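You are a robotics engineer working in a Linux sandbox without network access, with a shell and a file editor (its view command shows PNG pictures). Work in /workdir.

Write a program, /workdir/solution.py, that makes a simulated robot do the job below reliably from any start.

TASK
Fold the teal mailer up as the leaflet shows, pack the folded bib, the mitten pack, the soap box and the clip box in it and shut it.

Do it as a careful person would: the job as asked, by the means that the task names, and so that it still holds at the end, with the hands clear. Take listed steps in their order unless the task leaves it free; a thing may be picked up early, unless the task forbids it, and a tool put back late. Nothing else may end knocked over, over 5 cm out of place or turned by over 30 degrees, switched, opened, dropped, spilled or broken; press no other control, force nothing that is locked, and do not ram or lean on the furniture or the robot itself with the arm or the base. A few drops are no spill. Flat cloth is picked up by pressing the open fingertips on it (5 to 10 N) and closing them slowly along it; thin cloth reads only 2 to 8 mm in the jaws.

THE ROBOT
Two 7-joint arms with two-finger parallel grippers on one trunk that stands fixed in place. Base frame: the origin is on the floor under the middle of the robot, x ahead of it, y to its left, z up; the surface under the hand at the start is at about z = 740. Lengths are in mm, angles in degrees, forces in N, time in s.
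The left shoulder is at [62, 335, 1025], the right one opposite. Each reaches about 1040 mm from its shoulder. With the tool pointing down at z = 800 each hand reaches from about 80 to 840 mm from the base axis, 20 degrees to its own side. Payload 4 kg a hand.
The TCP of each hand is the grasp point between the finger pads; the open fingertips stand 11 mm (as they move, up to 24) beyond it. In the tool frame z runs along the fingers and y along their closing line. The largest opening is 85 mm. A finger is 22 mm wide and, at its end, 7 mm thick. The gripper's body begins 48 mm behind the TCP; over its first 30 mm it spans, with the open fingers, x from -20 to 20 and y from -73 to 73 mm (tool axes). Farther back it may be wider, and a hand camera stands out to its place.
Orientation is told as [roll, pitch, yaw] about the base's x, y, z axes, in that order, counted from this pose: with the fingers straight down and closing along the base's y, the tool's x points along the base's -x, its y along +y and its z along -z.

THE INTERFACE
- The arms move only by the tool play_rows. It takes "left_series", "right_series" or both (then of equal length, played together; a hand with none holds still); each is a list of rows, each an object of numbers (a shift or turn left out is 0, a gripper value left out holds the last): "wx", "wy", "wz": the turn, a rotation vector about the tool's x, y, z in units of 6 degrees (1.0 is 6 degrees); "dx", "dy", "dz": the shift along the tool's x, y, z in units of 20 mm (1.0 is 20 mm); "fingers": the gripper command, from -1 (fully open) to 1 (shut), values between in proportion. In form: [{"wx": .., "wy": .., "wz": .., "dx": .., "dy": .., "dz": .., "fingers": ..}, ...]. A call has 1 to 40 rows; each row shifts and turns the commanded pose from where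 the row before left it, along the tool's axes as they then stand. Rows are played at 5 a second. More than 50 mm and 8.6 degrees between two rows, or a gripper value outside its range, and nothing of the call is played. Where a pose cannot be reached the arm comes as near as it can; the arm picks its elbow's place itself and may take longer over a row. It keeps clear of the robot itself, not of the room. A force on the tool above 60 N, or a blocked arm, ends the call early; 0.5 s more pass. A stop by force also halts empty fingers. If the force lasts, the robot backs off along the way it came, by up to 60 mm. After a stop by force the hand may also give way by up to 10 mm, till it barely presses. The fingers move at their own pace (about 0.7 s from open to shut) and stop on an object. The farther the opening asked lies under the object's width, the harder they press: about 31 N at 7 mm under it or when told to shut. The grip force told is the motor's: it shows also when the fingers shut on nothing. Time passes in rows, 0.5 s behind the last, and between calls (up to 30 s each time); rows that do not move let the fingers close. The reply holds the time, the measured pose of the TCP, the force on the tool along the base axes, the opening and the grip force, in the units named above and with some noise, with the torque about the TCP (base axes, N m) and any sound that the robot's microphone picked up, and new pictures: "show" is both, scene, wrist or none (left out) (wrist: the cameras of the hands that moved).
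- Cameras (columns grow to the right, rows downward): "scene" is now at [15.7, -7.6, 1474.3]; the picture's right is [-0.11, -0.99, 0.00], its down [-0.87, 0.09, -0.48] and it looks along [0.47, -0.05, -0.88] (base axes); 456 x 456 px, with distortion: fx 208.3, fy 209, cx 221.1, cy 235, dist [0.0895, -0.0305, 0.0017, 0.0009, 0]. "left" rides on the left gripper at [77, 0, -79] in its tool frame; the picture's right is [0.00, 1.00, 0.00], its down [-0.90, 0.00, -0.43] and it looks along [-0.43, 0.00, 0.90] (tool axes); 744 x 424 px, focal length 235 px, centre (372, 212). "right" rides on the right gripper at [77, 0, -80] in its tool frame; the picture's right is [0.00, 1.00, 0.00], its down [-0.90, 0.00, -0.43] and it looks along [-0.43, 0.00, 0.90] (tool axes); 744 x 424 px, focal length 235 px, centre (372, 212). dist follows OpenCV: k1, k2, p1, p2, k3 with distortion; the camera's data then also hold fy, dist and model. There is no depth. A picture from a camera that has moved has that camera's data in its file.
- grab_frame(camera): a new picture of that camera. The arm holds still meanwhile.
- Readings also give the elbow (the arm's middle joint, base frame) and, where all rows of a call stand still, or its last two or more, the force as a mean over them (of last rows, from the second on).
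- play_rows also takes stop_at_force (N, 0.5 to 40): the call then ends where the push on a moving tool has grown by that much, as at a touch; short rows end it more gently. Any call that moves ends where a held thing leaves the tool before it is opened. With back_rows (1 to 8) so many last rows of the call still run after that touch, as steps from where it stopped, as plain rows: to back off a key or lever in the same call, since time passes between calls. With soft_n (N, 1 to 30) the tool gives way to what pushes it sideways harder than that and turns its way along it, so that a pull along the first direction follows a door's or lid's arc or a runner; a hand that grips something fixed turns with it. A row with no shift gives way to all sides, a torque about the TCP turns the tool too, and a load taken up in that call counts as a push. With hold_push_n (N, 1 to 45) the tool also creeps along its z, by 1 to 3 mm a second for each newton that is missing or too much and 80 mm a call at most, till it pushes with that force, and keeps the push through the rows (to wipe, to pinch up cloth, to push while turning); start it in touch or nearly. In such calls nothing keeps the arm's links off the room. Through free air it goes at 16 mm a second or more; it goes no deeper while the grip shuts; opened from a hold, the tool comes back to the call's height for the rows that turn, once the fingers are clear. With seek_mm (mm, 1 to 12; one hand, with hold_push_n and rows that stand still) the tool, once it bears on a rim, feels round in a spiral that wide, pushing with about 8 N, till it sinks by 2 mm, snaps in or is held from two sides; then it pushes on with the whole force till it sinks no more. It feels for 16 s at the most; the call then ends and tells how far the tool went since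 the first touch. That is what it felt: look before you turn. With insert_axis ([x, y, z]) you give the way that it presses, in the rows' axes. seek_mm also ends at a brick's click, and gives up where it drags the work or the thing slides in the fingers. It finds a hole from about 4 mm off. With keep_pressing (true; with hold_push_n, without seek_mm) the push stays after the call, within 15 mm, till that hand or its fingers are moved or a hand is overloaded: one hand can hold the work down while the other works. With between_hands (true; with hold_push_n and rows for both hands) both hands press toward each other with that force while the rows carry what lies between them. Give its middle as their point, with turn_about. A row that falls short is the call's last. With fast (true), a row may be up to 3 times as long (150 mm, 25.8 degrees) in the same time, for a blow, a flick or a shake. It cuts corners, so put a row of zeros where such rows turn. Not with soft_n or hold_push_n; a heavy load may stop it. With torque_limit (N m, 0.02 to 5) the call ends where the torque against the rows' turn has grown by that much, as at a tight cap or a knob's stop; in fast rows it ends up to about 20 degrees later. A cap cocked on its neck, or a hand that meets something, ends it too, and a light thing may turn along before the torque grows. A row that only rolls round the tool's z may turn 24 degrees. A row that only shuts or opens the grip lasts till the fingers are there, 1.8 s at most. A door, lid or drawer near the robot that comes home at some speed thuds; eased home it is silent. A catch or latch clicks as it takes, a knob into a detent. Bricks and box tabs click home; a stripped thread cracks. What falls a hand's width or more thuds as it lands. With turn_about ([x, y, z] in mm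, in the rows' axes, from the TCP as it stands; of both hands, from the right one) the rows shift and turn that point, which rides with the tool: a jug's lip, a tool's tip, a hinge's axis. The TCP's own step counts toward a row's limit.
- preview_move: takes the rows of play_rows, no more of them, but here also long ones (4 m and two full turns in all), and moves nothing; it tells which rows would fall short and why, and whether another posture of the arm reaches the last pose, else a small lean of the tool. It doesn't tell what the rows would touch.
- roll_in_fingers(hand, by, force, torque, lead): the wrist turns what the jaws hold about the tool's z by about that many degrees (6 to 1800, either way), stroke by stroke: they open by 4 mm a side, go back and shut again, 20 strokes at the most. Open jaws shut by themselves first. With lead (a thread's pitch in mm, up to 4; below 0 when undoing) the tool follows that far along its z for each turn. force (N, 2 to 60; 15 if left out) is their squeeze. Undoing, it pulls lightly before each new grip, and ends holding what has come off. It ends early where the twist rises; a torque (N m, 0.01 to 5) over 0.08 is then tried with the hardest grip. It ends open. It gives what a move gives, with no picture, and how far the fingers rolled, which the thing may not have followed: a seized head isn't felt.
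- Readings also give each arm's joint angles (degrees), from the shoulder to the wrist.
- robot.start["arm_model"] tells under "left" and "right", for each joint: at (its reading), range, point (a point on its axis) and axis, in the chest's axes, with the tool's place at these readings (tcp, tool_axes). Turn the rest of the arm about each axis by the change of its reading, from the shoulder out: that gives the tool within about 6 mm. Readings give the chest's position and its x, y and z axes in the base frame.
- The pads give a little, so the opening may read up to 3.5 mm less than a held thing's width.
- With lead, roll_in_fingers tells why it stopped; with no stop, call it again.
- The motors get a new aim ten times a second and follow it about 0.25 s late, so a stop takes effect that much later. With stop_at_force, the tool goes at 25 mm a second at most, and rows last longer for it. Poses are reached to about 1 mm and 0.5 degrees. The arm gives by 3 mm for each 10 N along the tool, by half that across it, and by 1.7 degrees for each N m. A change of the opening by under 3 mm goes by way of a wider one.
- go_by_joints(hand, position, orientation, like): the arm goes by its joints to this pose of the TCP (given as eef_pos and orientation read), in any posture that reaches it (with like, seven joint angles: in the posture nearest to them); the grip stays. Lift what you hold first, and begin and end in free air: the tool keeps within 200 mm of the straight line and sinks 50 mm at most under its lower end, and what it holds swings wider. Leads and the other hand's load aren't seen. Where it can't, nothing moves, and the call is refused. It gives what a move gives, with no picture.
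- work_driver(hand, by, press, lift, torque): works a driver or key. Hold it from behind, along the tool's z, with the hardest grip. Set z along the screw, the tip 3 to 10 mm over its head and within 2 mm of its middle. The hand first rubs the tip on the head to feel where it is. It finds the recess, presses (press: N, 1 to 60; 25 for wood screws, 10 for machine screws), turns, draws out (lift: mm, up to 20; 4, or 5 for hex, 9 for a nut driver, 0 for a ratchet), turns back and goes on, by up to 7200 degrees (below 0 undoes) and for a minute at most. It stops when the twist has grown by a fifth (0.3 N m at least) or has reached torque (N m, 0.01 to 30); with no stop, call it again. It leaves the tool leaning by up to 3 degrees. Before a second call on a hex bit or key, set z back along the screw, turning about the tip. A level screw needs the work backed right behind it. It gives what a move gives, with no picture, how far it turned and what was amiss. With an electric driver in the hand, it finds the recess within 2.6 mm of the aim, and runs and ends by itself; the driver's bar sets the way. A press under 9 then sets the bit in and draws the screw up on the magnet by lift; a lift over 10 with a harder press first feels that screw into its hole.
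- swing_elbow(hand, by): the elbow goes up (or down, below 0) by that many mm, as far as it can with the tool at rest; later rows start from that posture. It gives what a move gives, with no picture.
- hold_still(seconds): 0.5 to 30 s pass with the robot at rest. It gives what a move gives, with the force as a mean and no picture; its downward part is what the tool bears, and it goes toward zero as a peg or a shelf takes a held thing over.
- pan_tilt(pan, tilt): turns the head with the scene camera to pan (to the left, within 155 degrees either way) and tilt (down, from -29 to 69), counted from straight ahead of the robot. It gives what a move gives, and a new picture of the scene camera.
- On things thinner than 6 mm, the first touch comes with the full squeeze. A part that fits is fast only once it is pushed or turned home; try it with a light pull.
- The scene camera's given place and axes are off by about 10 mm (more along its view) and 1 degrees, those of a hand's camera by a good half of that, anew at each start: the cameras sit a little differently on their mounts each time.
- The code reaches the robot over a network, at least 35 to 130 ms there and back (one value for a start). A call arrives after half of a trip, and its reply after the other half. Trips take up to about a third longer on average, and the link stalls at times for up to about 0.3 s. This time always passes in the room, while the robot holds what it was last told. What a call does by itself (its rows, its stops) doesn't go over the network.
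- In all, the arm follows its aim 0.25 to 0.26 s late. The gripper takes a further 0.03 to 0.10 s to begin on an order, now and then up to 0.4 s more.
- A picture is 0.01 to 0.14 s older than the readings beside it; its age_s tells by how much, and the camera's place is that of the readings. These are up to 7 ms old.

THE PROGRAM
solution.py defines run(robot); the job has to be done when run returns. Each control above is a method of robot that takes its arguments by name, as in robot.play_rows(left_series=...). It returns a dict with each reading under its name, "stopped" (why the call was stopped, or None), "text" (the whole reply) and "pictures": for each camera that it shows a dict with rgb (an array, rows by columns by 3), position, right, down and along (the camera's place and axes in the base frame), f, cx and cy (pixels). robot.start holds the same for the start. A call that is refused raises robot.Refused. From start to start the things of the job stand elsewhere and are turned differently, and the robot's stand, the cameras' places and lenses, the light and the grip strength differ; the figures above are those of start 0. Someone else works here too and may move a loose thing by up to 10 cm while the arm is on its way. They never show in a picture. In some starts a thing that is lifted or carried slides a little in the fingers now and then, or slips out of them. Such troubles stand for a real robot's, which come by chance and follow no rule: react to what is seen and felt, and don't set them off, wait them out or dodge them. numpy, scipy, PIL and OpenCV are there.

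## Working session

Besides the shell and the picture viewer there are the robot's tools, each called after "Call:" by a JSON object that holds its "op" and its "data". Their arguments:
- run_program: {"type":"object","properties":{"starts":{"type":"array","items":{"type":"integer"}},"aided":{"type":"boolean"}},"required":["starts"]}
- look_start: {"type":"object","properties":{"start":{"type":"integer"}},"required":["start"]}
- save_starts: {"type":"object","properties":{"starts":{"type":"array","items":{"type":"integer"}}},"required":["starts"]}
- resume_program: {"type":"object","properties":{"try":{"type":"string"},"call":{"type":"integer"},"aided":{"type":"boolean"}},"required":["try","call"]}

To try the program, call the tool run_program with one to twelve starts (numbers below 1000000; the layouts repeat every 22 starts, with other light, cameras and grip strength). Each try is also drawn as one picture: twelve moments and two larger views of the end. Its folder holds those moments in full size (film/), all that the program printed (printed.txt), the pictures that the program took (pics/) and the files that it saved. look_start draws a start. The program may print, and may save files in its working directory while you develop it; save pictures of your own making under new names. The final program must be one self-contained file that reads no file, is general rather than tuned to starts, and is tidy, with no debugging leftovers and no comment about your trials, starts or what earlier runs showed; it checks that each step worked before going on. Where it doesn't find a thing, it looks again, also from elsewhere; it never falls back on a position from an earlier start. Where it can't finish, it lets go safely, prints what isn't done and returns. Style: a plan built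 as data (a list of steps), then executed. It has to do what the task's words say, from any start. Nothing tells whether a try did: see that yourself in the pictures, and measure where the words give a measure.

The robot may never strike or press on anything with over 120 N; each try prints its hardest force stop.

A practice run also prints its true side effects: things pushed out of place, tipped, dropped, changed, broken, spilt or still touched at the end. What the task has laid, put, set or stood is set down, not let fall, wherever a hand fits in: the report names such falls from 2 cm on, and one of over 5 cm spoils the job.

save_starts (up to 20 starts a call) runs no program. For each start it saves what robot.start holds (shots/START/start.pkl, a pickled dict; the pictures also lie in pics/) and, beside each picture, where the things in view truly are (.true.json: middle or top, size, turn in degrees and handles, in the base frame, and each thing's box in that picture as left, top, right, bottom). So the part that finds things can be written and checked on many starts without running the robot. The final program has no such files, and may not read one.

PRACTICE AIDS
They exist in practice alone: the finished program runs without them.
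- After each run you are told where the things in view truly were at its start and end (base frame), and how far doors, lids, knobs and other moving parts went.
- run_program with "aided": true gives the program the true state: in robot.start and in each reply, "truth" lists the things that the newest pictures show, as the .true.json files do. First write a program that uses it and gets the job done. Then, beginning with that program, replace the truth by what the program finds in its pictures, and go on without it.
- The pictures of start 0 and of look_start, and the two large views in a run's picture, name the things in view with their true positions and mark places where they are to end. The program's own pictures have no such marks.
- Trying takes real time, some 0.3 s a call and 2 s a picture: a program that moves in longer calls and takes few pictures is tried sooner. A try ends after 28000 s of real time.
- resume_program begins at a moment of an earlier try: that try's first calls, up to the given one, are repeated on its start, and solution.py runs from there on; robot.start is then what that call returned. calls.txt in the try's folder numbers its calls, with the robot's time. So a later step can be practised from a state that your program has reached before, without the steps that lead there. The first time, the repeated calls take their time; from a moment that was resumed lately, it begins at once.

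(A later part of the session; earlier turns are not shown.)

```bash
cd /workdir; cat src/d_paths.py src/f_plan.py; cat dev/go.sh dev/exp.sh dev/l.sh dev/dbg.py
```

```text
# ---------------------------------------------------------------- hand paths on the mailer

BACK_CREASE = np.array([0, 60.5, CARD / 2])
DOWN = upright(270)
ON_SIDE_WALL = To(np.array([109.2, -12, 63.4]), lean(0, 30, 0), 40)


def moved(to, *shift):
    return to._replace(tip=np.add(to.tip, shift))


def camera_at(u, v, z, bearing, tilt=0):
    """The open hand with its camera at this point."""
    turn = upright(bearing) @ rotation((0, 1, 0), tilt)
    return To(np.array([u, v, z]) - turn @ [77, 0, -90], turn, 85)


def pitched(to, angle):
    """A waypoint carried along as the mailer's front is raised about the back crease."""
    turn = rotation((-1, 0, 0), angle)
    return To(BACK_CREASE + turn @ (to.tip - BACK_CREASE), turn @ to.turn, pace=8)


def behind(name, angles, spot, turn):
    """The shut fingertips bearing on the outer face of a panel, at a spot of the flat blank."""
    normal = folded(angles)[name][0][:, 2]
    corner = 11 * abs(turn[:, 0] @ normal) + 7 * abs(turn[:, 1] @ normal)
    return To(on_card(name, angles, [*spot, 0]) - normal * corner, turn, 0)


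def under_front_edge(angle, depth=16, width=50):
    """Open jaws whose lower finger is a ramp under the front edge, raised about the back crease."""
    turn = lean(-90, 30, 180)
    edge = BACK_CREASE + rotation((-1, 0, 0), angle) @ [80, -183.5, 0]
    return To(edge + turn[:, 2] * depth + np.array([0, cos(30), sin(30)]) * (width / 2 - 1), turn, width, 12)


def on_front_wall(base, wall):
    """Jaws on the front wall, with base and wall at these angles from the table."""
    crease = BACK_CREASE + rotation((-1, 0, 0), base) @ [80, -121, 0]
    return To(crease + rotation((-1, 0, 0), wall) @ [0, -40, 0], lean(-90, 90 - wall, 180))


def astride_front_wall(angle, u, z):
    """Upright jaws astride the leaning front wall: one tip on its inner face, the other pad on its edge."""
    inner = -60.5 + (CARD / 2 - (z - CARD / 2) * cos(angle)) / sin(angle)
    outer = on_card('front', {'front': angle}, [u, -123, 0])[1]
    return To(np.array([u, (inner + outer) / 2, z]), upright(0), inner - outer, 8)


def push_back_wall(angle, angles):
    """The finger takes the lid by its far edge and slides down toward the wall; past 143 it only presses down."""
    turn = lean(ramp(angle, [40, 70], [-8, 0]), ramp(angle, [110, 135], [45, 30]), 90)
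    if angle < 90:
        edge = on_card('tuck', {'back': angle}, [45, 298, 0])
        return To(edge + [-14, ramp(angle - angles['back'], [0, 8], [32, 14]), -24], turn, 0)
    to = behind('tuck', {'back': min(angle, 143)}, (35, ramp(angle, [105, 135], [272, 110])), turn)
    return to if angle <= 143 else moved(to, 0, (143 - angle) / 6, 143 - angle)._replace(pace=3)


def push_back_ear(angle, angles):
    stages = [-15, 40, 80, 120, 150]
    turn = lean(ramp(angle, stages, [12, -10, -35, -60, -75]), ramp(angle, stages, [52, 52, 44, 33, 31]),
                ramp(angle, stages, [195, 205, 215, 225, 230]))
    return behind('right back ear', {'back': angles['back'], 'right back ear': angle},
                  (143, ramp(angle, [50, 120], [82.5, 98.5])), turn)


def push_front_ear(angle, angles):
    return behind('right front ear', {'front': angles['front'], 'right front ear': angle}, (143, -98.5),
                  upright(ramp(angle, [60, 160], [200, 250])))


def push_side(angle, angles=None):
    spot = (ramp(angle, [8, 30], [224, 213.5]), ramp(angle, [22, 45], [-40, -28]))
    return behind('right outer', {'right outer': angle}, spot, lean(0, ramp(angle, [20, 80], [50, 25]), 180))


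def astride_side(inner, outer, z, pace=6):
    """Open jaws astride the side wall, with the faces of their pads at these u."""
    return To(np.array([(inner + outer) / 2, 0, z]), DOWN, outer - inner, pace)


def roll_down(angle):
    """The inner finger keeps on the inner wall as that swings down from level."""
    return astride_side(96.5 - 52 * cos(angle) - CARD / 2 * sin(angle), 106,
                        64 - 52 * sin(angle) + CARD / 2 * cos(angle))


def push_wing(angle, angles):
    """The lid gives way a little, first forward and then backward, as the wing is pushed round."""
    stages = [-15, 60, 110, 160]
    turn = lean(ramp(angle, stages, [25, 10, -35, -75]), ramp(angle, stages, [35, 35, 32, 30]),
                ramp(angle, stages, [200, 205, 205, 215]))
    giving = {'back': ramp(angle, [-10, 10, 90, 130], [90, 92, 92, 88]), 'right wing': angle,
              'lid': ramp(angle, [-10, 15, 60, 90, 150], [0, 9, 8, 3, -7])}
    return behind('right wing', giving, (ramp(angle, [60, 120], [136.4, 132.4]), 182), turn)


def press_tuck(angle):
    """The fingertips press on the tuck flap's edge, and on its face once it hangs down."""
    giving = {'back': ramp(angle, [90, 140], [89, 86]), 'lid': ramp(angle, [40, 90, 150], [3, 0, -4]), 'tuck': angle}
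    if angle <= 90:
        tip = on_card('tuck', giving, [38, 298, CARD / 2]) + [0, 0, CARD / 2 * sin(angle)]
    else:
        tip = on_card('tuck', giving, [38, ramp(angle, [90, 120], [278, 284]), 0]) + [0, -20, 0]
    return To(tip, upright(292), 40, 5)


def on_lid(angle, along, width):
    """The rear fingertip on the lid, so far along it from its crease."""
    return To(on_card('lid', {'back': 90, 'lid': angle}, [35, 124 + along, 0]) - [0, width / 2, 0],
              upright(180), width, 6)


def pinch_lid(angle):
    """Open jaws astride the tuck crease, one tip on the lid and the other keeping the tuck flap bent in."""
    width, tuck = ramp(angle, [25, 45], [44, 62]), ramp(angle, [45, 60, 76], [112, 110, 104])
    from_crease = width * sin(tuck + angle - 90) / sin(tuck)
    return on_lid(angle, 117.3 + CARD / 2 * sin(tuck / 2) / cos(tuck / 2) - from_crease, width)


# How a crease is bent past its mark, so that it springs back to it. The path starts `margin` degrees short of the
# panel, comes in by the `entry` offsets, goes to `over`, stays some seconds, goes back to `leave` and off by `exit`.
Bend = namedtuple('Bend', 'path margin entry over seconds leave exit rest least')
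BENDS = {
    'back': Bend(push_back_wall, 0, [(170, -70, 90), (120, 0, 20)], 160, 60, 80, (170, -10, 30), 91, 84),
    'back ear': Bend(push_back_ear, 16, [(70, 18, 90), (40, 18, 5), (0, 18, 0)], 163, 15, 85, (20, -20, 90), 95, 82),
    'front ear': Bend(push_front_ear, 24, [(0, 0, 90)], 152, 15, 75, (10, 0, 90), 89, 82),
    'wing': Bend(push_wing, 25, [(70, 12, 80), (40, 12, 5), (0, 12, 0)], 160, 15, 75, (50, -10, 60), 95, 86),
}


# ---------------------------------------------------------------- the plan

PLAN = [
    ('find the mailer and the goods', Job.survey),
    ('set aside goods that lie in the way', Job.clear_way),
    ('slide the blank to the table edge', Job.slide_blank),
    ('calibrate the hand cameras', Job.calibrate),
    ('crease the front and back walls', Job.crease_walls),
    ('stand the back wall up', Job.stand_back_wall),
    ('stand the front wall up', Job.hold_front, 'right', 75),
    ('fold the left back ear in', Job.bend, 'left', 'back ear'),
    ('fold the left front ear in', Job.bend, 'left', 'front ear'),
    ('pass the front wall to the left hand', Job.hand_over, 'left'),
    ('fold the right back ear in', Job.bend, 'right', 'back ear'),
    ('fold the right front ear in', Job.bend, 'right', 'front ear'),
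    ('raise the right side wall', Job.raise_side, 'right'),
    ('pass the front wall to the right hand', Job.hand_over, 'right'),
    ('raise the left side wall', Job.raise_side, 'left'),
    ('roll the left side wall in', Job.roll_side, 'left'),
    ('pass the front wall to the left hand', Job.hand_over, 'left'),
    ('roll the right side wall in', Job.roll_side, 'right'),
    ('let go of the front wall', Job.let_go, 'left'),
    *((f'pack the {name}', Job.pack, name) for name in SLOTS),
    ('hold the front wall', Job.hold_front, 'right', 55),
    ('fold the left wing in', Job.bend, 'left', 'wing'),
    ('let go of the front wall', Job.let_go, 'right'),
    ('hold the front wall', Job.hold_front, 'left', 60),
    ('fold the right wing in', Job.bend, 'right', 'wing'),
    ('bend the tuck flap', Job.bend_tuck),
    ('let go of the front wall', Job.let_go, 'left'),
    ('shut the lid', Job.shut_lid),
]


def run(robot):
    job = Job(robot)
    for index, (what, step, *arguments) in enumerate(PLAN):
        try:
            step(job, *arguments)
        except Trouble as trouble:
            print(f'Could not {what}: {trouble}.')
            print('Not done:', '; '.join(entry[0] for entry in PLAN[index:]))
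            break
    else:
        print('The mailer is folded, packed and shut.')
    try:
        job.clear_hands()
    except Trouble as trouble:
        print(f'Could not take the hands clear: {trouble}.')
#!/bin/bash
# dev/go.sh [LAST] | dev/go.sh RUN STEP [LAST]  (prints the call to resume from)
cd /workdir
if [ $# -le 1 ]; then echo "def run(robot): dev_run(robot, ${1:-None})" | dev/mk.sh
else d=$(ls -d runs/$1* | head -1); f=$(printf "%s/s%02d.pkl" $d $2)
python - <<P | dev/mk.sh
import base64,zlib
print("def run(robot):\n    import base64,zlib\n    open('in.pkl','wb').write(zlib.decompress(base64.b64decode(%r)))\n    dev_run(robot, ${3:-None}, 'in.pkl')" % base64.b64encode(zlib.compress(open("$f",'rb').read())))
P
echo $d; grep "^STEP $2 " $d/log.txt; fi
python -c "
import runpy; runpy.run_path('solution.py')"
#!/bin/bash
# dev/exp.sh RUN STEP < code defining test(job): runs test as the only step from that state
cd /workdir; d=$(ls -d runs/$1* | head -1); f=$(printf "%s/s%02d.pkl" $d $2)
{ cat; python - <<P
import base64,zlib
print("def run(robot):\n    import base64,zlib\n    open('in.pkl','wb').write(zlib.decompress(base64.b64decode(%r)))\n    dev_run(robot, None, 'in.pkl', PLAN[:$2]+(TEST if 'TEST' in globals() else [('test',test)]))" % base64.b64encode(zlib.compress(open("$f",'rb').read())))
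P
} | dev/mk.sh; echo $d; grep "^STEP $2 " $d/log.txt
python -c "
import runpy; runpy.run_path('solution.py')"
#!/bin/bash
# dev/l.sh RUN [N]: summary of a log + last N lines
f=$(ls -d /workdir/runs/$1* | head -1)/log.txt
grep -E "STEP|FIT|GOOD|TROUBLE|RES|stopped.*(blocked|above|over)|heard" $f | grep -v "as much as was" | cut -c1-${W:-170}
[ -n "$2" ] && { echo ...; tail -n $2 $f | cut -c1-${W:-170}; }
date +%H:%M
import pickle, time, sys, traceback
np.set_printoptions(suppress=True, precision=1, linewidth=200)
ARM_MODEL={'left': {'at': [-0.33, 15.91, -32.97, 84.52, 8.66, 82.13, 147.18], 'range': [[-175.0, 175.0], [-126.0, 126.0], [-175.0, 175.0], [2.0, 145.0], [-175.0, 175.0], [-117.0, 117.0], [-175.0, 175.0]], 'point': [[60.0, 330.0, -128.4], [60.0, 335.4, 0.0], [117.6, 342.1, 202.3], [171.9, 337.0, 405.6], [342.1, 219.7, 378.0], [430.2, 162.7, 363.5], [430.1, 162.6, 196.0]], 'axis': [[0.0, 0.0, -1.0], [-0.0057, 1.0, 0.0], [0.2741, 0.0016, 0.9617], [0.5186, 0.8419, -0.1492], [0.8324, -0.537, -0.137], [0.5421, 0.8403, 0.0], [0.0, 0.0001, -1.0]], 'slides': [False, False, False, False, False, False, False], 'tcp': [430.1, 162.6, 54.0], 'tool_axes': [[-1.0, 0.0001, 0.0], [0.0001, 1.0, 0.0001], [0.0, 0.0001, -1.0]]}, 'right': {'at': [-28.29, 29.45, -64.08, 83.18, 26.46, 83.59, 144.27], 'range': [[-175.0, 175.0], [-126.0, 126.0], [-175.0, 175.0], [2.0, 145.0], [-175.0, 175.0], [-117.0, 117.0], [-175.0, 175.0]], 'point': [[60.0, -330.0, -128.4], [57.5, -334.7, 0.0], [145.5, -389.4, 183.2], [233.5, -433.6, 369.2], [398.7, -308.0, 349.1], [484.2, -246.4, 337.5], [484.4, -246.2, 170.0]], 'axis': [[0.0, 0.0, 1.0], [0.474, 0.8805, 0.0], [-0.4329, 0.233, -0.8708], [-0.4825, 0.7561, 0.4422], [-0.8075, -0.5796, 0.11], [-0.5832, 0.8123, -0.0008], [-0.0018, -0.0003, 1.0]], 'slides':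 [False, False, False, False, False, False, False], 'tcp': [484.6, -246.2, 28.0], 'tool_axes': [[-1.0, 0.0011, -0.0018], [0.0011, 1.0, 0.0003], [0.0018, 0.0003, -1.0]]}}
class Snap:
    """what a View needs, for offline use"""
    def __init__(s, reading, origin): s.reading, s.origin = reading, origin
    def call(s, *a, **k): return s.reading
    measured, width, pose = Body.measured, Body.width, Body.pose
DEV = dict(n=0, last=0, job=None, log=None, shots=[], truth={})
def log(*a):
    if DEV['log']: print(*a, file=DEV['log'], flush=True)
def ab(n):
    n = n.replace('wall top', 'top').replace('lid wing', 'wing').replace(' wall', '').replace(' flap', '')
    return n
def short(n): return ''.join(w[0] for w in n.split()).upper() if ' ' in n else n[:2].capitalize()
def tplace(t):
    c = t.get('centre') or t.get('middle'); return np.array([-c[1], c[0], wrap(t['yaw'] + 90)])
def instrument():
    call, fitted, view_init = Body.call, Job.fitted, View.__init__
    def logged(s, control, **a):
        try: r = call(s, control, **a)
        finally: DEV['n'] += 1
        if control != 'grab_frame':
            DEV['last'] = DEV['n']; job = DEV['job']
            h = a.get('hand') or ('left' if 'left_series' in a else 'right')
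            if control != 'hold_still' and job:
                t = job.tool(h)
                extra = ' | '.join(l for l in r['text'].split('\n') if not re.match(r'(left_|right_|time_s|chest|head|left joints|right joints)', l))[:160]
                log(f"{DEV['n']} {r['time_s']:.0f}s {control[:4]} {h[0]} tip{t.tip} F{t.force} w{t.width} j7 {r[h+'_joint angles'][6]:.0f} oF{job.tool(other(h)).force} {extra}")
        else:
            DEV['truth'] = {t['name']: t for t in r.get('truth', [])}
            job = DEV['job']
            keep = {k: v for k, v in r.items() if k != 'pictures'}; keep['pictures'] = {a['camera']: r['pictures'][a['camera']]}
            pickle.dump(dict(hand=a['camera'], reading=keep, origin=s.origin, place=job.place, angles=dict(job.angles), locked=set(job.locked), lenses=dict(job.lenses), goods=dict(job.goods)), open(f"v{DEV['n']:03d}.pkl", 'wb'))
        return r
    def logfit(s, views, place, expected):
        t0 = time.time(); ok = fitted(s, views, place, expected); T = DEV['truth']
        sup = s.card.support(views, s.place, s.angles)
        true = {ab(n[12:]): t['now'] for n, t in T.items() if 'now' in t}
        text = ' '.join(f"{short(n)}={s.angles.get(n,0):.0f}" + (f"/{true[n]:.0f}" if n in true else '') for n in PANELS
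                        if (n in s.angles and n not in s.locked) or (n in true and abs(true[n] - s.angles.get(n, 0)) > 4))
        err = s.place - tplace(T['teal mailer']) if 'teal mailer' in T else ''
        log(f"   {DEV['n']} FIT {ok} sup {sup.mean() if len(sup) else 0:.2f}/{len(sup)} {s.place} err{err} t{T.get('teal mailer',{}).get('tilt','')} {text} ({time.time()-t0:.1f}s)")
        return ok
    Body.call, Job.fitted = logged, logfit
    global find_good
    fg = find_good
    def logfind(views, name, *a):
        place, score = fg(views, name, *a); T = DEV['truth']
        err = ''
        if name in T and place is not None: err = place - tplace(T[name]); err[2] = wrap(err[2], 180)
        log(f"   {DEV['n']} GOOD {name} {place} {score:.2f} err{err}"); return place, score
    find_good = logfind
def dev_run(robot, last=None, state=None, plan=None):
    DEV['log'] = open('log.txt', 'w'); instrument(); t0 = time.time()
    robot.start.setdefault('arm_model', ARM_MODEL)
    job = Job(robot); first = 0
    if state:
        d = pickle.load(open(state, 'rb')); first = d['index']; DEV['n'] = DEV['last'] = d['last']
        job.__dict__.update(d['job']); job.body.__dict__.update(d['body'])
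        job.grips = {h: To(*g) for h, g in job.grips.items()}
    DEV['job'] = job; plan = plan or PLAN
    for index, (what, step, *arguments) in list(enumerate(plan))[first:last]:
        J = {k: v for k, v in job.__dict__.items() if k not in ('body', 'card')}; J['grips'] = {h: tuple(g) for h, g in job.grips.items()}
        pickle.dump(dict(index=index, last=DEV['last'], job=J, body={k: getattr(job.body, k) for k in ('origin', 'aim', 'opening')}), open(f's{index:02d}.pkl', 'wb'))
        log(f"STEP {index} {what} call {DEV['last']} real {time.time()-t0:.0f}s")
        try: step(job, *arguments)
        except Trouble as e:
            log('TROUBLE', e); print(index, what, 'TROUBLE', e); break
        except Exception:
            log(traceback.format_exc()); print(index, what, traceback.format_exc()[-600:]); break
    else:
        print('done', f'{time.time()-t0:.0f}s')
        if last is None and plan is PLAN: job.clear_hands()
```

```bash
cd /workdir; cat src/e_steps.py | head -340
```

```text
# ---------------------------------------------------------------- the steps

WORK_V = 510
SURVEY = [(230, 400, 400, 270), (230, 600, 380, 270)]
SURVEY_AGAIN = [(420, 450, 380, 240), (130, 640, 330, 200)]
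LOOKOUTS = [(170, -40, 380, 270), (190, -90, 350, 215, 10)]
CALIBRATION = [(30, 40, 250, 180, 20), (130, 190, 300, 90, 10), (120, -60, 230, 270)]
OVERHEAD = (0, -70, 300, 270)
FROM_BEHIND = [(130, 170, 270, 90, 10), (170, 130, 260, 120)]
PARKED = To(np.array([310, 0, 290]), upright(180))
FINGER_ROOM = [np.array([(-u, near), (u, near), (u, far), (-u, far)])
               for u, near, far in ((275, -70, 10), (205, 0, 140))]
SIDE_PANELS = ('outer', 'top', 'inner', 'front ear', 'back ear')
LANE = 270
CELL = 4.0
TABLE_GRID = grid(np.arange(-760, 760, CELL), np.arange(150, 1000, CELL), 0)
SEEN = 0.21

# How a good goes in: the jaws close across it (0) or along it (90), with the hand at one of some leans and the
# fingertips so high on it. It is set down at a spot, so far over the floor as the fingers need to clear the goods
# beside it, and pushed on to its place, where the gripper would not fit.
Slot = namedtuple('Slot', 'jaws leans grip_z spot gap place')
SLOTS = {
    'folded bib': Slot(0, (10, 20), 6.5, (-26, 3), 0, (-59, 3)),
    'mitten pack': Slot(0, (10, 20), 6.5, (26, 3), 0, (60, 3)),
    'soap box': Slot(90, (18,), 8, (1, 27), 13.5, (1, 27)),
    'clip box': Slot(90, (0, 10), 8, (1, -20), 12, (1, -20)),
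}
Grasp = namedtuple('Grasp', 'hand jaws lean span to')


def outline_of(name):
    return np.array([(-1, -1), (1, -1), (1, 1), (-1, 1)]) * GOODS[name][:2] / 2


def corners(name, place):
    return laid(place, np.c_[outline_of(name), np.zeros(4)])


def covered(shapes):
    """The cells of the table under some convex outlines, each at its place."""
    cells = np.zeros(TABLE_GRID.shape[:2], np.uint8)
    for place, outline in shapes:
        points = laid(place, np.c_[outline, np.zeros(len(outline))]) - TABLE_GRID[0, 0]
        cv2.fillConvexPoly(cells, np.round(points[:, :2] / CELL).astype(np.int32), 1)
    return cells > 0


def distance_to(cells):
    return cv2.distanceTransform((~cells).astype(np.uint8), cv2.DIST_L2, 5) * CELL


def hand_cloud(width):
    shares = np.linspace(0, 1, 9)[:, None, None, None]
    return np.concatenate([(part[:, None] * shares + part * (1 - shares)).reshape(-1, 3)
                           for part in gripper_parts(width)])


class Job:
    """What is known of the scene, and the steps that work on it."""

    def __init__(self, robot):
        self.body, self.card = Body(robot), Card()
        self.lenses = {hand: np.zeros(7) for hand in HANDS}
        self.place, self.angles, self.locked = np.zeros(3), {}, set()
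        self.edge, self.station, self.bare, self.room = None, None, None, None
        self.goods, self.grips, self.carrier = {}, {}, None

    # ------------------------------------------------------------ looking

    def tool(self, hand, place=None):
        return Tool(self.body, hand, self.place if place is None else place, mirrored=hand == 'left')

    @property
    def headroom(self):
        return max(150, on_card('tuck', {'back': self.angles.get('back', 0)}, [0, 298, 0])[2] + 50)

    def view(self, hand, spot=None, place=None):
        if spot:
            self.tool(hand, place).fly(camera_at(*spot), self.headroom)
        return View(self.body, hand, self.lenses)

    def park(self, hand):
        if np.linalg.norm(self.tool(hand).tip - PARKED.tip) > 80:
            self.tool(hand).fly(PARKED, self.headroom)

    def survey_views(self, spots):
        for spot in spots:
            for hand in HANDS:
                self.tool(hand, (0, 0, 0)).fly(camera_at(*spot), max(230, self.headroom))
            yield from (self.view(hand) for hand in HANDS)

    def fitted(self, views, place, expected):
        """Takes over the mailer's place and angles from the views, if they bear them out."""
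        angles = {**self.angles, **expected}
        free = [name for name in PANELS if name in angles and name not in self.locked]
        for name in free:
            if name in expected or name in ('back', 'lid'):
                angles[name] = self.card.scan(views, place, angles, name, 30 if name in expected else 20)
        place, angles = self.card.fit(views, place, angles, free)
        support = self.card.support(views, place, angles)
        if len(support) < 60 or support.mean() < 0.6:
            return False
        self.place, self.angles = place, angles
        return True

    def inspect(self, hand, expected=None, spots=LOOKOUTS):
        """Looks at the mailer for its place and angles; `expected` has guesses for creases that were just bent."""
        views, expected = [], expected or {}
        for spot in spots:
            views.append(self.view(hand, spot))
            if self.fitted(views, self.place, expected):
                return
            guess = self.card.search(views, self.place, {**self.angles, **expected}, 112, 32)
            if self.fitted(views, guess, expected):
                return
        raise Trouble('the mailer is not to be made out')

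    def find_blank(self, views):
        middle = teal_middle(views)
        if middle is None:
            return False
        guesses = [self.card.search(views, np.r_[laid((*middle[:2], angle), [0, -70, 0])[:2], angle], {}, 32, 16)
                   for angle in range(0, 360, 30)]
        place = max(guesses, key=lambda guess: self.card.support(views, guess, {}).mean())
        self.place, _ = self.card.fit(views, place, {}, lenses=self.lenses, reaches=(8, 4, 2))
        self.edge = table_edge(views, self.place)
        return self.edge is not None and self.card.support(views, self.place, {}).mean() > 0.75

    def find_goods(self, views, names):
        """Notes where these goods lie; tells whether all were found."""
        found = {name: find_good(views, name, (self.place[0], 600), np.array([520, 340])) for name in names}
        self.goods.update({name: place for name, (place, score) in found.items() if score > SEEN})
        return all(score > SEEN for _, score in found.values())

    def survey(self):
        views = []
        for spots in (SURVEY, SURVEY_AGAIN):
            views += self.survey_views(spots)
            if self.find_blank(views) and self.find_goods(views, GOODS):
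                self.bare = self.table_top(views)
                return
        raise Trouble('the mailer, the table edge or one of the goods is not to be found')

    def table_top(self, views):
        """The cells of the mailer's table that hold nothing but the mailer and the goods."""
        ours = covered([(self.place, panel.outline) for panel in PANELS.values()]
                       + [(place, outline_of(name)) for name, place in self.goods.items()])
        top = bare_table(views, TABLE_GRID) | (distance_to(ours) < 24)
        top &= seen_from(self.edge, TABLE_GRID)[..., 1] > 0
        labels = cv2.connectedComponents(cv2.medianBlur(top.astype(np.uint8), 3), connectivity=4)[1]
        return labels == np.median(labels[ours & top])

    def calibrate(self):
        """Finds the hand cameras' errors from views of the flat blank from all sides."""
        self.inspect('right')
        views = []
        for hand in HANDS:
            self.park(other(hand))
            views += [self.view(hand, spot) for spot in LOOKOUTS[:1] + CALIBRATION]
        self.park('right')
        self.place, _ = self.card.fit(views, self.place, {}, lenses=self.lenses, reaches=(6, 3, 2, 1.5))
        if self.card.support(views, self.place, {}).mean() < 0.8:
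            raise Trouble('the views of the blank do not agree')

    # ------------------------------------------------------------ bringing the blank to the table edge

    def by_edge(self, u, depth):
        """The place at this u that lies square to the table's edge and so far in from it."""
        along = (u - laid(self.edge, [0, depth, 0])[0]) / cos(self.edge[2])
        return np.r_[laid(self.edge, [along, depth, 0])[:2], self.edge[2]]

    def work_place(self, station):
        return self.by_edge(station[0], max(60, 83 + WORK_V - station[1]))

    def room_left(self, station):
        """For each cell of the table, how far it is from all that the blank and the fingers will sweep."""
        swing = wrap(self.place[2] - station[2])
        stops = [station + [*(self.place - station)[:2], swing], station + [0, 0, swing], station,
                 self.work_place(station)]
        return distance_to(covered([(place, panel.outline) for first, last in zip(stops, stops[1:])
                                    for place in np.linspace(first, last, 16) for panel in PANELS.values()]
                                   + [(stops[-1], outline) for outline in FINGER_ROOM]))

    def in_the_way(self, room):
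        return [name for name, place in self.goods.items() if (room[covered([(place, outline_of(name))])] < 10).any()]

    def clear_way(self):
        """Picks the station at the table's edge, and sets goods aside that the work there would touch."""
        stations = [self.by_edge(u, 83) for u in (0, -20, 20, -40, 40)]
        self.station = min(stations, key=lambda station: len(self.in_the_way(self.room_left(station))))
        self.room = self.room_left(self.station)
        for _ in range(8):
            names = self.in_the_way(self.room)
            if not names:
                return
            self.set_aside(names[0])
        raise Trouble('goods are still in the way')

    def slide_blank(self):
        """Shifts and turns the blank, stroke by stroke, till its front wall overhangs the table's edge."""
        for _ in range(18):
            swing, shift = wrap(self.station[2] - self.place[2]), (self.station - self.place)[:2]
            off = abs(seen_from(self.station, [*self.place[:2], 0])[:2]) / [12, 5]
            if off.max() > (1 if abs(swing) < 3 else 4):
                self.stroke(0, np.r_[shift * min(1, 140 / np.linalg.norm(shift)), 0])
            elif abs(swing) >= 3:
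                self.stroke(-132 * np.sign(swing), np.r_[0, 0, swing / np.ceil(abs(swing) / 24)])
            else:
                return
        raise Trouble('the blank does not come to the table edge')

    def stroke(self, u, change):
        """Drags the blank under the open fingertips, set down at this u. They slip, so they go farther than it."""
        first, last = (laid(place, [u, 0, CARD]) for place in (self.place, self.place + change))
        hand = HANDS[int(first[0] + last[0] > 0)]
        bearing = 270 + self.station[2]
        if u:
            easy = 165 if hand == 'right' else 15
            bearing = easy + wrap(self.place[2] + change[2] / 2 - easy, 180)
        slip = (last - first) * (0.19 + 1.5 / np.linalg.norm(last - first))
        start = To(first - slip, upright(bearing - 0.75 * change[2]), 85)
        self.park(other(hand))
        tool = Tool(self.body, hand)
        tool.fly(start, self.headroom)
        self.body.origin[2] += (self.bear_on(tool, start, 10) - CARD) / 2
        tool.press(10, To([*(last + slip)[:2], tool.tip[2]], upright(bearing + 0.75 * change[2]), pace=6), WAIT, WAIT)
        tool.rise(230)
        self.place = self.place + change
        self.inspect(hand, spots=[None, *LOOKOUTS])

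    @staticmethod
    def bear_on(tool, spot, force, keep=False):
        """Comes down on a spot and presses there. Gives the height of the touch."""
        tool.go(moved(spot, 0, 0, 14))
        if not tool.touch(moved(spot, 0, 0, -10).tip, 6):
            raise Trouble('the fingertips met nothing')
        height = tool.tip[2]
        tool.press(force, keep=keep)
        return height

    def pin(self, hand, spot, force):
        tool = self.tool(hand)
        tool.fly(moved(spot, 30, 0, 0), self.headroom)
        tool.go(moved(spot, 0, 0, 50))
        self.bear_on(tool, spot, force, keep=True)

    def unpin(self, hand):
        tool = self.tool(hand)
        tool.go(To(tool.tip + [0, 0, 15], pace=5), To(tool.tip + [60, 0, 90]))

    # ------------------------------------------------------------ folding

    def crease_walls(self):
        """With the back wall pinned, tips the base up by the front wall; lays it down again with that wall upright."""
        left, right = self.tool('left'), self.seize_front_edge()
        right.go(*(on_front_wall(angle, angle) for angle in sweep(60, 100, 6)))
        right.go(*(on_front_wall(angle, max(angle, 90)) for angle in sweep(100, 46, 6)))
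        left.rise(120)
        left.go(To([300, 60, 200]))
        right.go(*(on_front_wall(angle, 90) for angle in sweep(46, 6, 6)))
        self.place = self.work_place(self.station)
        right = self.tool('right')
        right.go(on_front_wall(6, 90)._replace(pace=8), on_front_wall(0, 90)._replace(pace=6),
                 *(on_front_wall(0, angle) for angle in [*sweep(90, 115, 6), *sweep(115, 62, 6)]))
        self.pin('left', To([203, 0, CARD], upright(0), 85), 22)
        right.go(To(width=40), WAIT, WAIT, To(on_front_wall(0, 62).tip + np.array([0, -cos(62), sin(62)]) * 70))
        self.inspect('right', {'back': 36, 'front': 57})
        if self.angles['back'] < 24 or self.angles['front'] < 42:
            raise Trouble('the front and back walls have not taken their creases')

    def seize_front_edge(self):
        for _ in range(3):
            self.slide_blank()
            pinned = self.place
            self.pin('left', To([92, 98, CARD], lean(90, 15, 90), 85), 18)
            self.inspect('right')
            right = self.tool('right')
            if np.hypot(*(self.place - pinned)[:2]) < 6:
                start = under_front_edge(0)
                right.fly(moved(start, 0, -15, 60), self.headroom)
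                right.go(moved(start, 0, -15, 60)._replace(pace=30), moved(start, 0, -8, 0),
                         *map(under_front_edge, sweep(0, 58, 4)), under_front_edge(59, 22, 25),
                         on_front_wall(60, 60)._replace(width=4))
                if 2 < right.grip() < 6:
                    return right
                right.go(To(width=50), WAIT, moved(under_front_edge(58), 0, -60, 40))
            self.tool('left').rise(120)
            self.inspect('right', {'back': 0})
        raise Trouble('the front wall is not to be seized')

    def bend(self, hand, crease):
        name, bend = crease if crease in PANELS else f'{hand} {crease}', BENDS[crease]
        for extra in (0, 4, 8):
            tool, angles = self.tool(hand), {name: 0, **self.angles}
            first, over = angles[name] - bend.margin, bend.over + extra
            entry = [moved(bend.path(first, angles), *offset) for offset in bend.entry]
            tool.fly(entry[0], self.headroom)
            tool.go(*entry, *(bend.path(angle, angles) for angle in sweep(first, over, 5)))
            self.body.dwell(bend.seconds * (1 + extra / 4))
            tool.go(*(bend.path(angle, angles)._replace(pace=30) for angle in sweep(over, bend.leave, 6)),
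                    moved(bend.path(bend.leave, angles), *bend.exit))
            self.inspect(hand, {name: bend.rest})
            if self.angles[name] >= bend.least:
                return
        raise Trouble(f'the {name} crease springs back')

    def stand_back_wall(self):
        self.bend('right', 'back')
        self.tool('left').rise(self.headroom)
        self.inspect('right', {'left back ear': -22, 'right back ear': -22})

    def hold_front(self, hand, u):
        """Grips the front wall and holds it upright."""
        for _ in range(3):
            angle = min(self.angles['front'], 90) if not self.grips else 90
            tool, z = self.tool(hand), 38 if angle > 85 else 28
            start = astride_front_wall(angle, u, z)
            start = start._replace(width=start.width + 30, pace=20)
            tool.fly(start, self.headroom)
            tool.go(moved(start, 0, 0, 50)._replace(pace=30), start)
            if angle <= 85:
                tool.go(*(to for step in sweep(angle, 90, 12) for to in (astride_front_wall(step, u, z), WAIT)))
            if 1.5 < tool.grip() < 5:
                self.grips[hand], self.angles['front'] = tool.put(astride_front_wall(90, u, z)), 90
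                return
            tool.go(To(width=36), WAIT, WAIT)
            self.inspect(hand, {'front': angle})
        raise Trouble('the front wall is not to be gripped')

    def let_go(self, hand):
        tool = self.tool(hand)
        tool.go(To(width=36), WAIT, WAIT)
        del self.grips[hand]
        tool.rise(130)
        self.inspect(hand)

    def hand_over(self, hand):
        self.hold_front(hand, 75)
        self.let_go(other(hand))
```

```bash
cd /workdir; cat src/e_steps.py | tail -n +341
```

```text
    def raise_side(self, hand):
        """The holding hand tips the mailer up so that a finger gets under the side flap, which it pushes upright."""
        name, holder = f'{hand} outer', Tool(self.body, other(hand), self.place)
        held = self.grips[other(hand)]
        held = To(seen_from(self.place, held.tip), holder.axes.T @ held.turn)
        for extra in (0, 8, 16):
            tool, start = self.tool(hand), push_side(6)
            tool.fly(moved(start, 40, 0, 90), self.headroom)
            holder.go(*(pitched(held, angle) for angle in sweep(0, 25, 5)))
            tool.go(moved(start, 40, 0, 90), moved(start, 25, 0, 0)._replace(pace=20), start._replace(pace=10),
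                    *map(push_side, sweep(6, 25, 5)))
            holder.go(*(pitched(held, angle) for angle in sweep(25, 0, 5)))
            tool.go(*map(push_side, [*sweep(25, 102 + extra, 5), *sweep(102 + extra, 45, 7)]),
                    moved(push_side(45), 40, 0, 10), moved(push_side(45), 60, 0, 80))
            self.inspect(hand, {name: 52})
            if self.angles[name] > 40:
                return
        raise Trouble(f'the {hand} side wall does not come up')

    def true_back_wall(self, hand):
        """Nudges the lid from behind till the back wall stands square."""
        turn = lean(0, 20, 180)
        for angle in (94, 97, 101, 106):
            if self.angles['back'] >= 87:
                return
            tool = self.tool(hand)
            start = moved(behind('tuck', self.angles, (70, 272), turn), 0, 35, 0)
            end = behind('tuck', {'back': angle}, (70, 276), turn)
            tool.fly(moved(start, 130, 0, 20), self.headroom)
            tool.go(moved(start, 130, 0, 20), start, end._replace(pace=8), moved(end, 0, 50, 0),
                    moved(end, 160, 50, 20))
            self.inspect(hand, {'back': 88})
        if self.angles['back'] < 85:
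            raise Trouble('the back wall does not stay square')

    def roll_side(self, hand):
        """Rolls the side wall over the ears, squeezes it, and presses its tabs home."""
        self.true_back_wall(hand)
        tool = self.tool(hand)
        tool.fly(astride_side(230, 280, 150), self.headroom)
        tool.go(astride_side(230, 280, 75, 30), astride_side(170, 220, 75, 30), astride_side(130, 180, 100, 30),
                astride_side(90, 140, 105), astride_side(65, 115, 90), astride_side(58, 108, 70),
                astride_side(58, 108, 50), *map(roll_down, (40, 50, 60, 70)), WAIT, WAIT)
        for lift in (14, 17, 20):
            tool.go(astride_side(79, 107, 9, 3), WAIT, WAIT, WAIT, astride_side(83, 106, 10, 3), WAIT,
                    astride_side(95, 105, lift, 3), WAIT, WAIT)
            if 7.5 < tool.grip() < 12:
                break
            tool.go(To(width=28), WAIT, WAIT)
        else:
            raise Trouble(f'the {hand} side wall has not rolled over')
        tool.go(To(width=30), WAIT, WAIT, To([100, 0, 85]), To(width=0), WAIT, WAIT, To([100, 0, 72]))
        tool.touch([100, 0, 55], 25)
        seated = abs(tool.tip[2] - 65.5) < 2
        tool.rise(130)
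        square = dict.fromkeys(['front', 'back', *(f'{hand} {name}' for name in SIDE_PANELS)], 89.7)
        self.angles.update(square, lid=0)
        self.locked.update(square)
        self.inspect(hand)
        if not seated:
            raise Trouble(f'the tabs of the {hand} side wall are not home')

    # ------------------------------------------------------------ the goods

    def blocked(self, to, name):
        """Whether a hand at this waypoint would touch another good or the mailer."""
        blocks = [(place, GOODS[good].length / 2, GOODS[good].width / 2, GOODS[good].height)
                  for good, place in self.goods.items() if good != name]
        if self.locked:
            blocks += [(self.place, 110, 66, 66), ((*laid(self.place, [0, 60, 0])[:2], self.place[2]), 150, 18, 240)]
        cloud = to.tip + hand_cloud(to.width) @ to.turn.T
        return any((abs(seen_from(place, cloud)) < np.add(sizes, 3)).all(1).any() for place, *sizes in blocks)

    def grasp_at(self, name, hand, jaws, tilt, bearing):
        good, place = GOODS[name], self.goods[name]
        bearing = place[2] + jaws + 180 * round((bearing - place[2] - jaws) / 180)
        span, height = good.length if jaws else good.width, max(SLOTS[name].grip_z, 3.5 + 11 * abs(sin(tilt)))
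        return Grasp(hand, jaws, tilt, span,
                     To(np.r_[place[:2], height], lean(bearing, tilt, bearing), min(85, span + 18)))

    def grasp(self, name, all_jaws, leans):
        """The first of these grasps that is free and in easy reach, or None."""
        hand = HANDS[int(seen_from(self.place, [*self.goods[name][:2], 0])[0] > 0)]
        easy = 150 if hand == 'right' else 30
        for tilt, jaws, bearing in product(leans, all_jaws, (easy, easy + 180)):
            grasp = self.grasp_at(name, hand, jaws, tilt, bearing)
            tip, turn, width, _ = grasp.to
            if not self.blocked(grasp.to, name) and self.body.reaches(
                    hand, [*self.lane_to(hand, tip - 80 * turn[:, 2]), tip], turn, width):
                return grasp
        return None

    def lane_to(self, hand, point):
        """A way to a point from beside the mailer, round its lid."""
        side, (u, v, z) = 1 if hand == 'right' else -1, seen_from(self.place, point)
        return list(laid(self.place, [(side * LANE, -30, z), (side * max(LANE, side * u), v, z), (u, v, z)]))

    def look_for(self, name):
        """Finds a good again that is not where it was."""
        for hand in HANDS:
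            self.retire(hand)
        views = []
        for spots in (SURVEY, SURVEY_AGAIN):
            views += self.survey_views(spots)
            if self.find_goods(views, [name]):
                return
        raise Trouble(f'the {name} is not to be found')

    def retire(self, hand):
        """Brings a hand back beside the mailer, if it is out behind it."""
        tool = Tool(self.body, hand)
        if self.tool(hand).tip[1] > 40:
            tool.go(*map(To, self.lane_to(hand, [*tool.tip[:2], max(tool.tip[2], 80)])[::-1]))

    def holds(self, grasp):
        return abs(self.body.width(grasp.hand) - grasp.span) < 6

    def pick(self, name, all_jaws, leans):
        """Lifts a good and brings it beside the mailer. Gives the grasp, or None if no such grasp is to be had."""
        for _ in range(8):
            grasp = self.grasp(name, all_jaws, leans)
            if grasp is None:
                return None
            self.park(other(grasp.hand))
            self.retire(grasp.hand)
            tool, (tip, turn, _, _) = Tool(self.body, grasp.hand), grasp.to
            lane = self.lane_to(grasp.hand, tip - 80 * turn[:, 2])
            tool.fly(To(lane[0], turn, 85), 150 if abs(self.tool(grasp.hand).tip[0]) > 200 else self.headroom)
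            tool.go(*map(To, lane))
            known = self.goods[name]
            place, score = find_good([self.view(grasp.hand)], name, known, np.array([125, 125]))
            if score < SEEN:
                self.look_for(name)
                continue
            self.goods[name] = place
            if np.hypot(*(place - known)[:2]) > 12 or abs(wrap(place[2] - known[2], 180)) > 10:
                continue
            grasp = self.grasp_at(name, *grasp[:3], np.degrees(np.arctan2(turn[1, 0], turn[0, 0])))
            tool.go(moved(grasp.to, *-30 * turn[:, 2]))
            if not tool.go(grasp.to._replace(pace=5), stop_at_force=6):
                tool.grip(grasp.span)
            self.carrier = grasp.hand
            tool.go(To(tool.tip - 45 * turn[:, 2], pace=10))
            if self.holds(grasp):
                tool.go(*(To(point, pace=20) for point in self.lane_to(grasp.hand, tool.tip)[1::-1]))
            if self.holds(grasp):
                return grasp
            self.carrier = None
        raise Trouble(f'the {name} is not to be picked up')

    def set_down(self, tool, tip):
        tool.go(To(tip, pace=5), WAIT, stop_at_force=4)
        tool.go(To(width=min(85, tool.width + 9)), WAIT, WAIT, WAIT, To(tool.tip + [0, 0, 25], pace=8))
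        self.carrier = None

    def free_spot(self, hand, name):
        side = 1 if hand == 'right' else -1
        free = np.minimum(self.room, distance_to(~self.bare))
        for good, place in self.goods.items():
            if good != name:
                free = np.minimum(free, np.linalg.norm(TABLE_GRID[..., :2] - place[:2], axis=-1) - 55)
        away = np.linalg.norm(TABLE_GRID - laid(self.station, [side * 340, 90, 0]), axis=-1)
        best = np.unravel_index(np.argmax(np.where(away < 200, np.minimum(free, 62) - 0.04 * away, -99)), free.shape)
        if free[best] < 40:
            raise Trouble(f'there is no room to set the {name} aside')
        return TABLE_GRID[best]

    def set_aside(self, name):
        """Puts a good down at a free spot, turned so that it is easy to pack from there."""
        grasp = self.pick(name, (0, 90), (0, 12, -12, 24, -24))
        if grasp is None:
            raise Trouble(f'the {name} is out of reach')
        tool, spot = Tool(self.body, grasp.hand), self.free_spot(grasp.hand, name)
        bearing = 90 if grasp.jaws != SLOTS[name].jaws else 180 * (grasp.hand == 'right')
        tool.go(*self.body.glide(grasp.hand, spot + [0, 0, 50], lean(bearing, grasp.lean, bearing)))
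        if self.holds(grasp):
            self.set_down(tool, spot + [0, 0, grasp.to.tip[2]])
            self.goods[name] = np.r_[spot[:2], bearing - grasp.jaws]
        else:
            self.carrier = None
            self.look_for(name)

    def in_mailer(self, hand, name):
        """Looks into the mailer for a good; gives its place in the mailer's frame, or None."""
        view = self.view(hand, OVERHEAD)
        self.fitted([view], self.place, {})
        place, score = find_good([view], name, self.place, np.array([95, 60]), CARD)
        if score < SEEN:
            return None
        self.goods[name] = place
        return np.r_[seen_from(self.place, [*place[:2], 0])[:2], place[2] - self.place[2]]

    def pack(self, name):
        slot = SLOTS[name]
        for _ in range(5):
            grasp = self.pick(name, [slot.jaws], slot.leans)
            if grasp is None:
                self.set_aside(name)
                continue
            hand, tool = grasp.hand, Tool(self.body, grasp.hand)
            beside = Tool(self.body, hand, self.place).put(To([*seen_from(self.place, tool.tip)[:2], 100],
                                                              lean(270, grasp.lean, 270)))
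            tool.go(*self.body.glide(hand, beside.tip, beside.turn))
            if self.holds(grasp):
                self.inspect(hand, spots=[None])
                tool = Tool(self.body, hand, self.place)
                tool.go(To([slot.spot[0], -10, 100], lean(270, grasp.lean, 270), pace=20), To([*slot.spot, 90]))
            if self.holds(grasp):
                self.set_down(tool, [*slot.spot, CARD + grasp.to.tip[2] + slot.gap])
                tool.go(To([slot.spot[0], -10, 110]))
            self.carrier = None
            place = self.in_mailer(hand, name)
            if place is not None:
                break
            self.look_for(name)
        else:
            raise Trouble(f'the {name} does not get into the mailer')
        if slot.spot != slot.place:
            place = self.push_out(name, place)
        if place is None or (abs(corners(name, place)[:, :2] - [0, 4]) > [91, 56]).any():
            raise Trouble(f'the {name} does not lie right in the mailer')
        for hand in HANDS:
            self.park(hand)

    def push_out(self, name, place):
        """Pushes a good out to its side of the mailer, which the other hand holds down. Gives its new place."""
        goal = SLOTS[name].place[0]
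        side, hand = np.sign(goal), HANDS[goal > 0]
        self.park(hand)
        self.pin(other(hand), ON_SIDE_WALL, 10)
        for _ in range(3):
            tool, v = Tool(self.body, hand, self.place), np.clip(place[1], -20, 12)
            start = To([side * (min(side * corners(name, place)[:, 0]) - 17), v, CARD + 6], lean(270, 10, 270), 0, 5)
            end = start._replace(tip=[goal - side * (GOODS[name].width / 2 + 11), v, CARD + 6])
            tool.fly(moved(start, 0, -30, 0), self.headroom)
            tool.go(moved(start, 0, 0, 70)._replace(pace=30))
            if not tool.go(start, stop_at_force=5):
                tool.go(end, WAIT, WAIT, moved(end, -6 * side, 0, 0))
            tool.go(To([tool.tip[0], -10, 110]))
            place = self.in_mailer(hand, name)
            if place is None or (goal - place[0]) * side < 2.5:
                break
        self.unpin(other(hand))
        return place

    # ------------------------------------------------------------ shutting

    def bend_tuck(self):
        """Tips the tuck flap over by its edge. It is bent no further than it needs, as its spring holds the lid."""
        for _ in range(3):
            tool = self.tool('right')
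            edge = To(on_card('tuck', self.angles, [38, 298, CARD / 2]), upright(292), 40)
            tool.fly(moved(edge, 60, -20, 50), self.headroom)
            tool.go(moved(edge, 0, 0, 12))
            if tool.touch(moved(edge, 0, 0, -10).tip, 5):
                edge = To(tool.tip, pace=4)
                tool.press(9, WAIT, WAIT, moved(edge, 0, -26, 0))
                tool.go(moved(edge, 0, -30, -16)._replace(pace=3), WAIT, WAIT, *map(press_tuck, sweep(45, 122, 6)),
                        *(press_tuck(angle)._replace(pace=30) for angle in sweep(122, 50, 6)))
            self.inspect('right', {'tuck': 59})
            if self.angles['tuck'] > 40:
                return
        raise Trouble('the tuck flap does not bend')

    def shut_lid(self):
        """Leads the lid down with the tuck flap held in, and presses it home."""
        self.pin('left', ON_SIDE_WALL, 20)
        self.inspect('right')
        tool, above = self.tool('right'), To(np.array([35, 52, 222]), upright(180), 60)
        tool.fly(moved(above, 20, 0, 48), self.headroom)
        tool.go(above, moved(above, 0, -4, -52)._replace(pace=6), *map(pinch_lid, sweep(0, 76, 4.5)),
                *(on_lid(angle, 62, 85) for angle in (78, 82, 85, 87)))
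        home = on_lid(90, 62, 85)
        tool.touch(moved(home, 0, 0, -10).tip, 10)
        tool.go(moved(home, 0, 0, 8)._replace(pace=2), moved(home, 0, 0, 25))
        self.unpin('left')
        self.angles.update({'lid': 90, 'tuck': 90, 'left wing': 90, 'right wing': 90})
        self.locked.update(('tuck', 'left wing', 'right wing'))
        self.inspect('right', {'lid': 90}, FROM_BEHIND)
        if self.angles['lid'] < 86:
            raise Trouble('the lid stands ajar')

    # ------------------------------------------------------------ ending

    def clear_hands(self):
        """Sets down what is carried, lets go of the mailer and takes both hands up and away."""
        if self.carrier:
            tool = Tool(self.body, self.carrier)
            self.set_down(tool, [*tool.tip[:2], 6])
        for hand in HANDS:
            self.tool(hand).go(To(width=max(36, self.body.width(hand))), WAIT, WAIT)
        for hand in HANDS:
            self.tool(hand).rise(200)
            self.park(hand)
```

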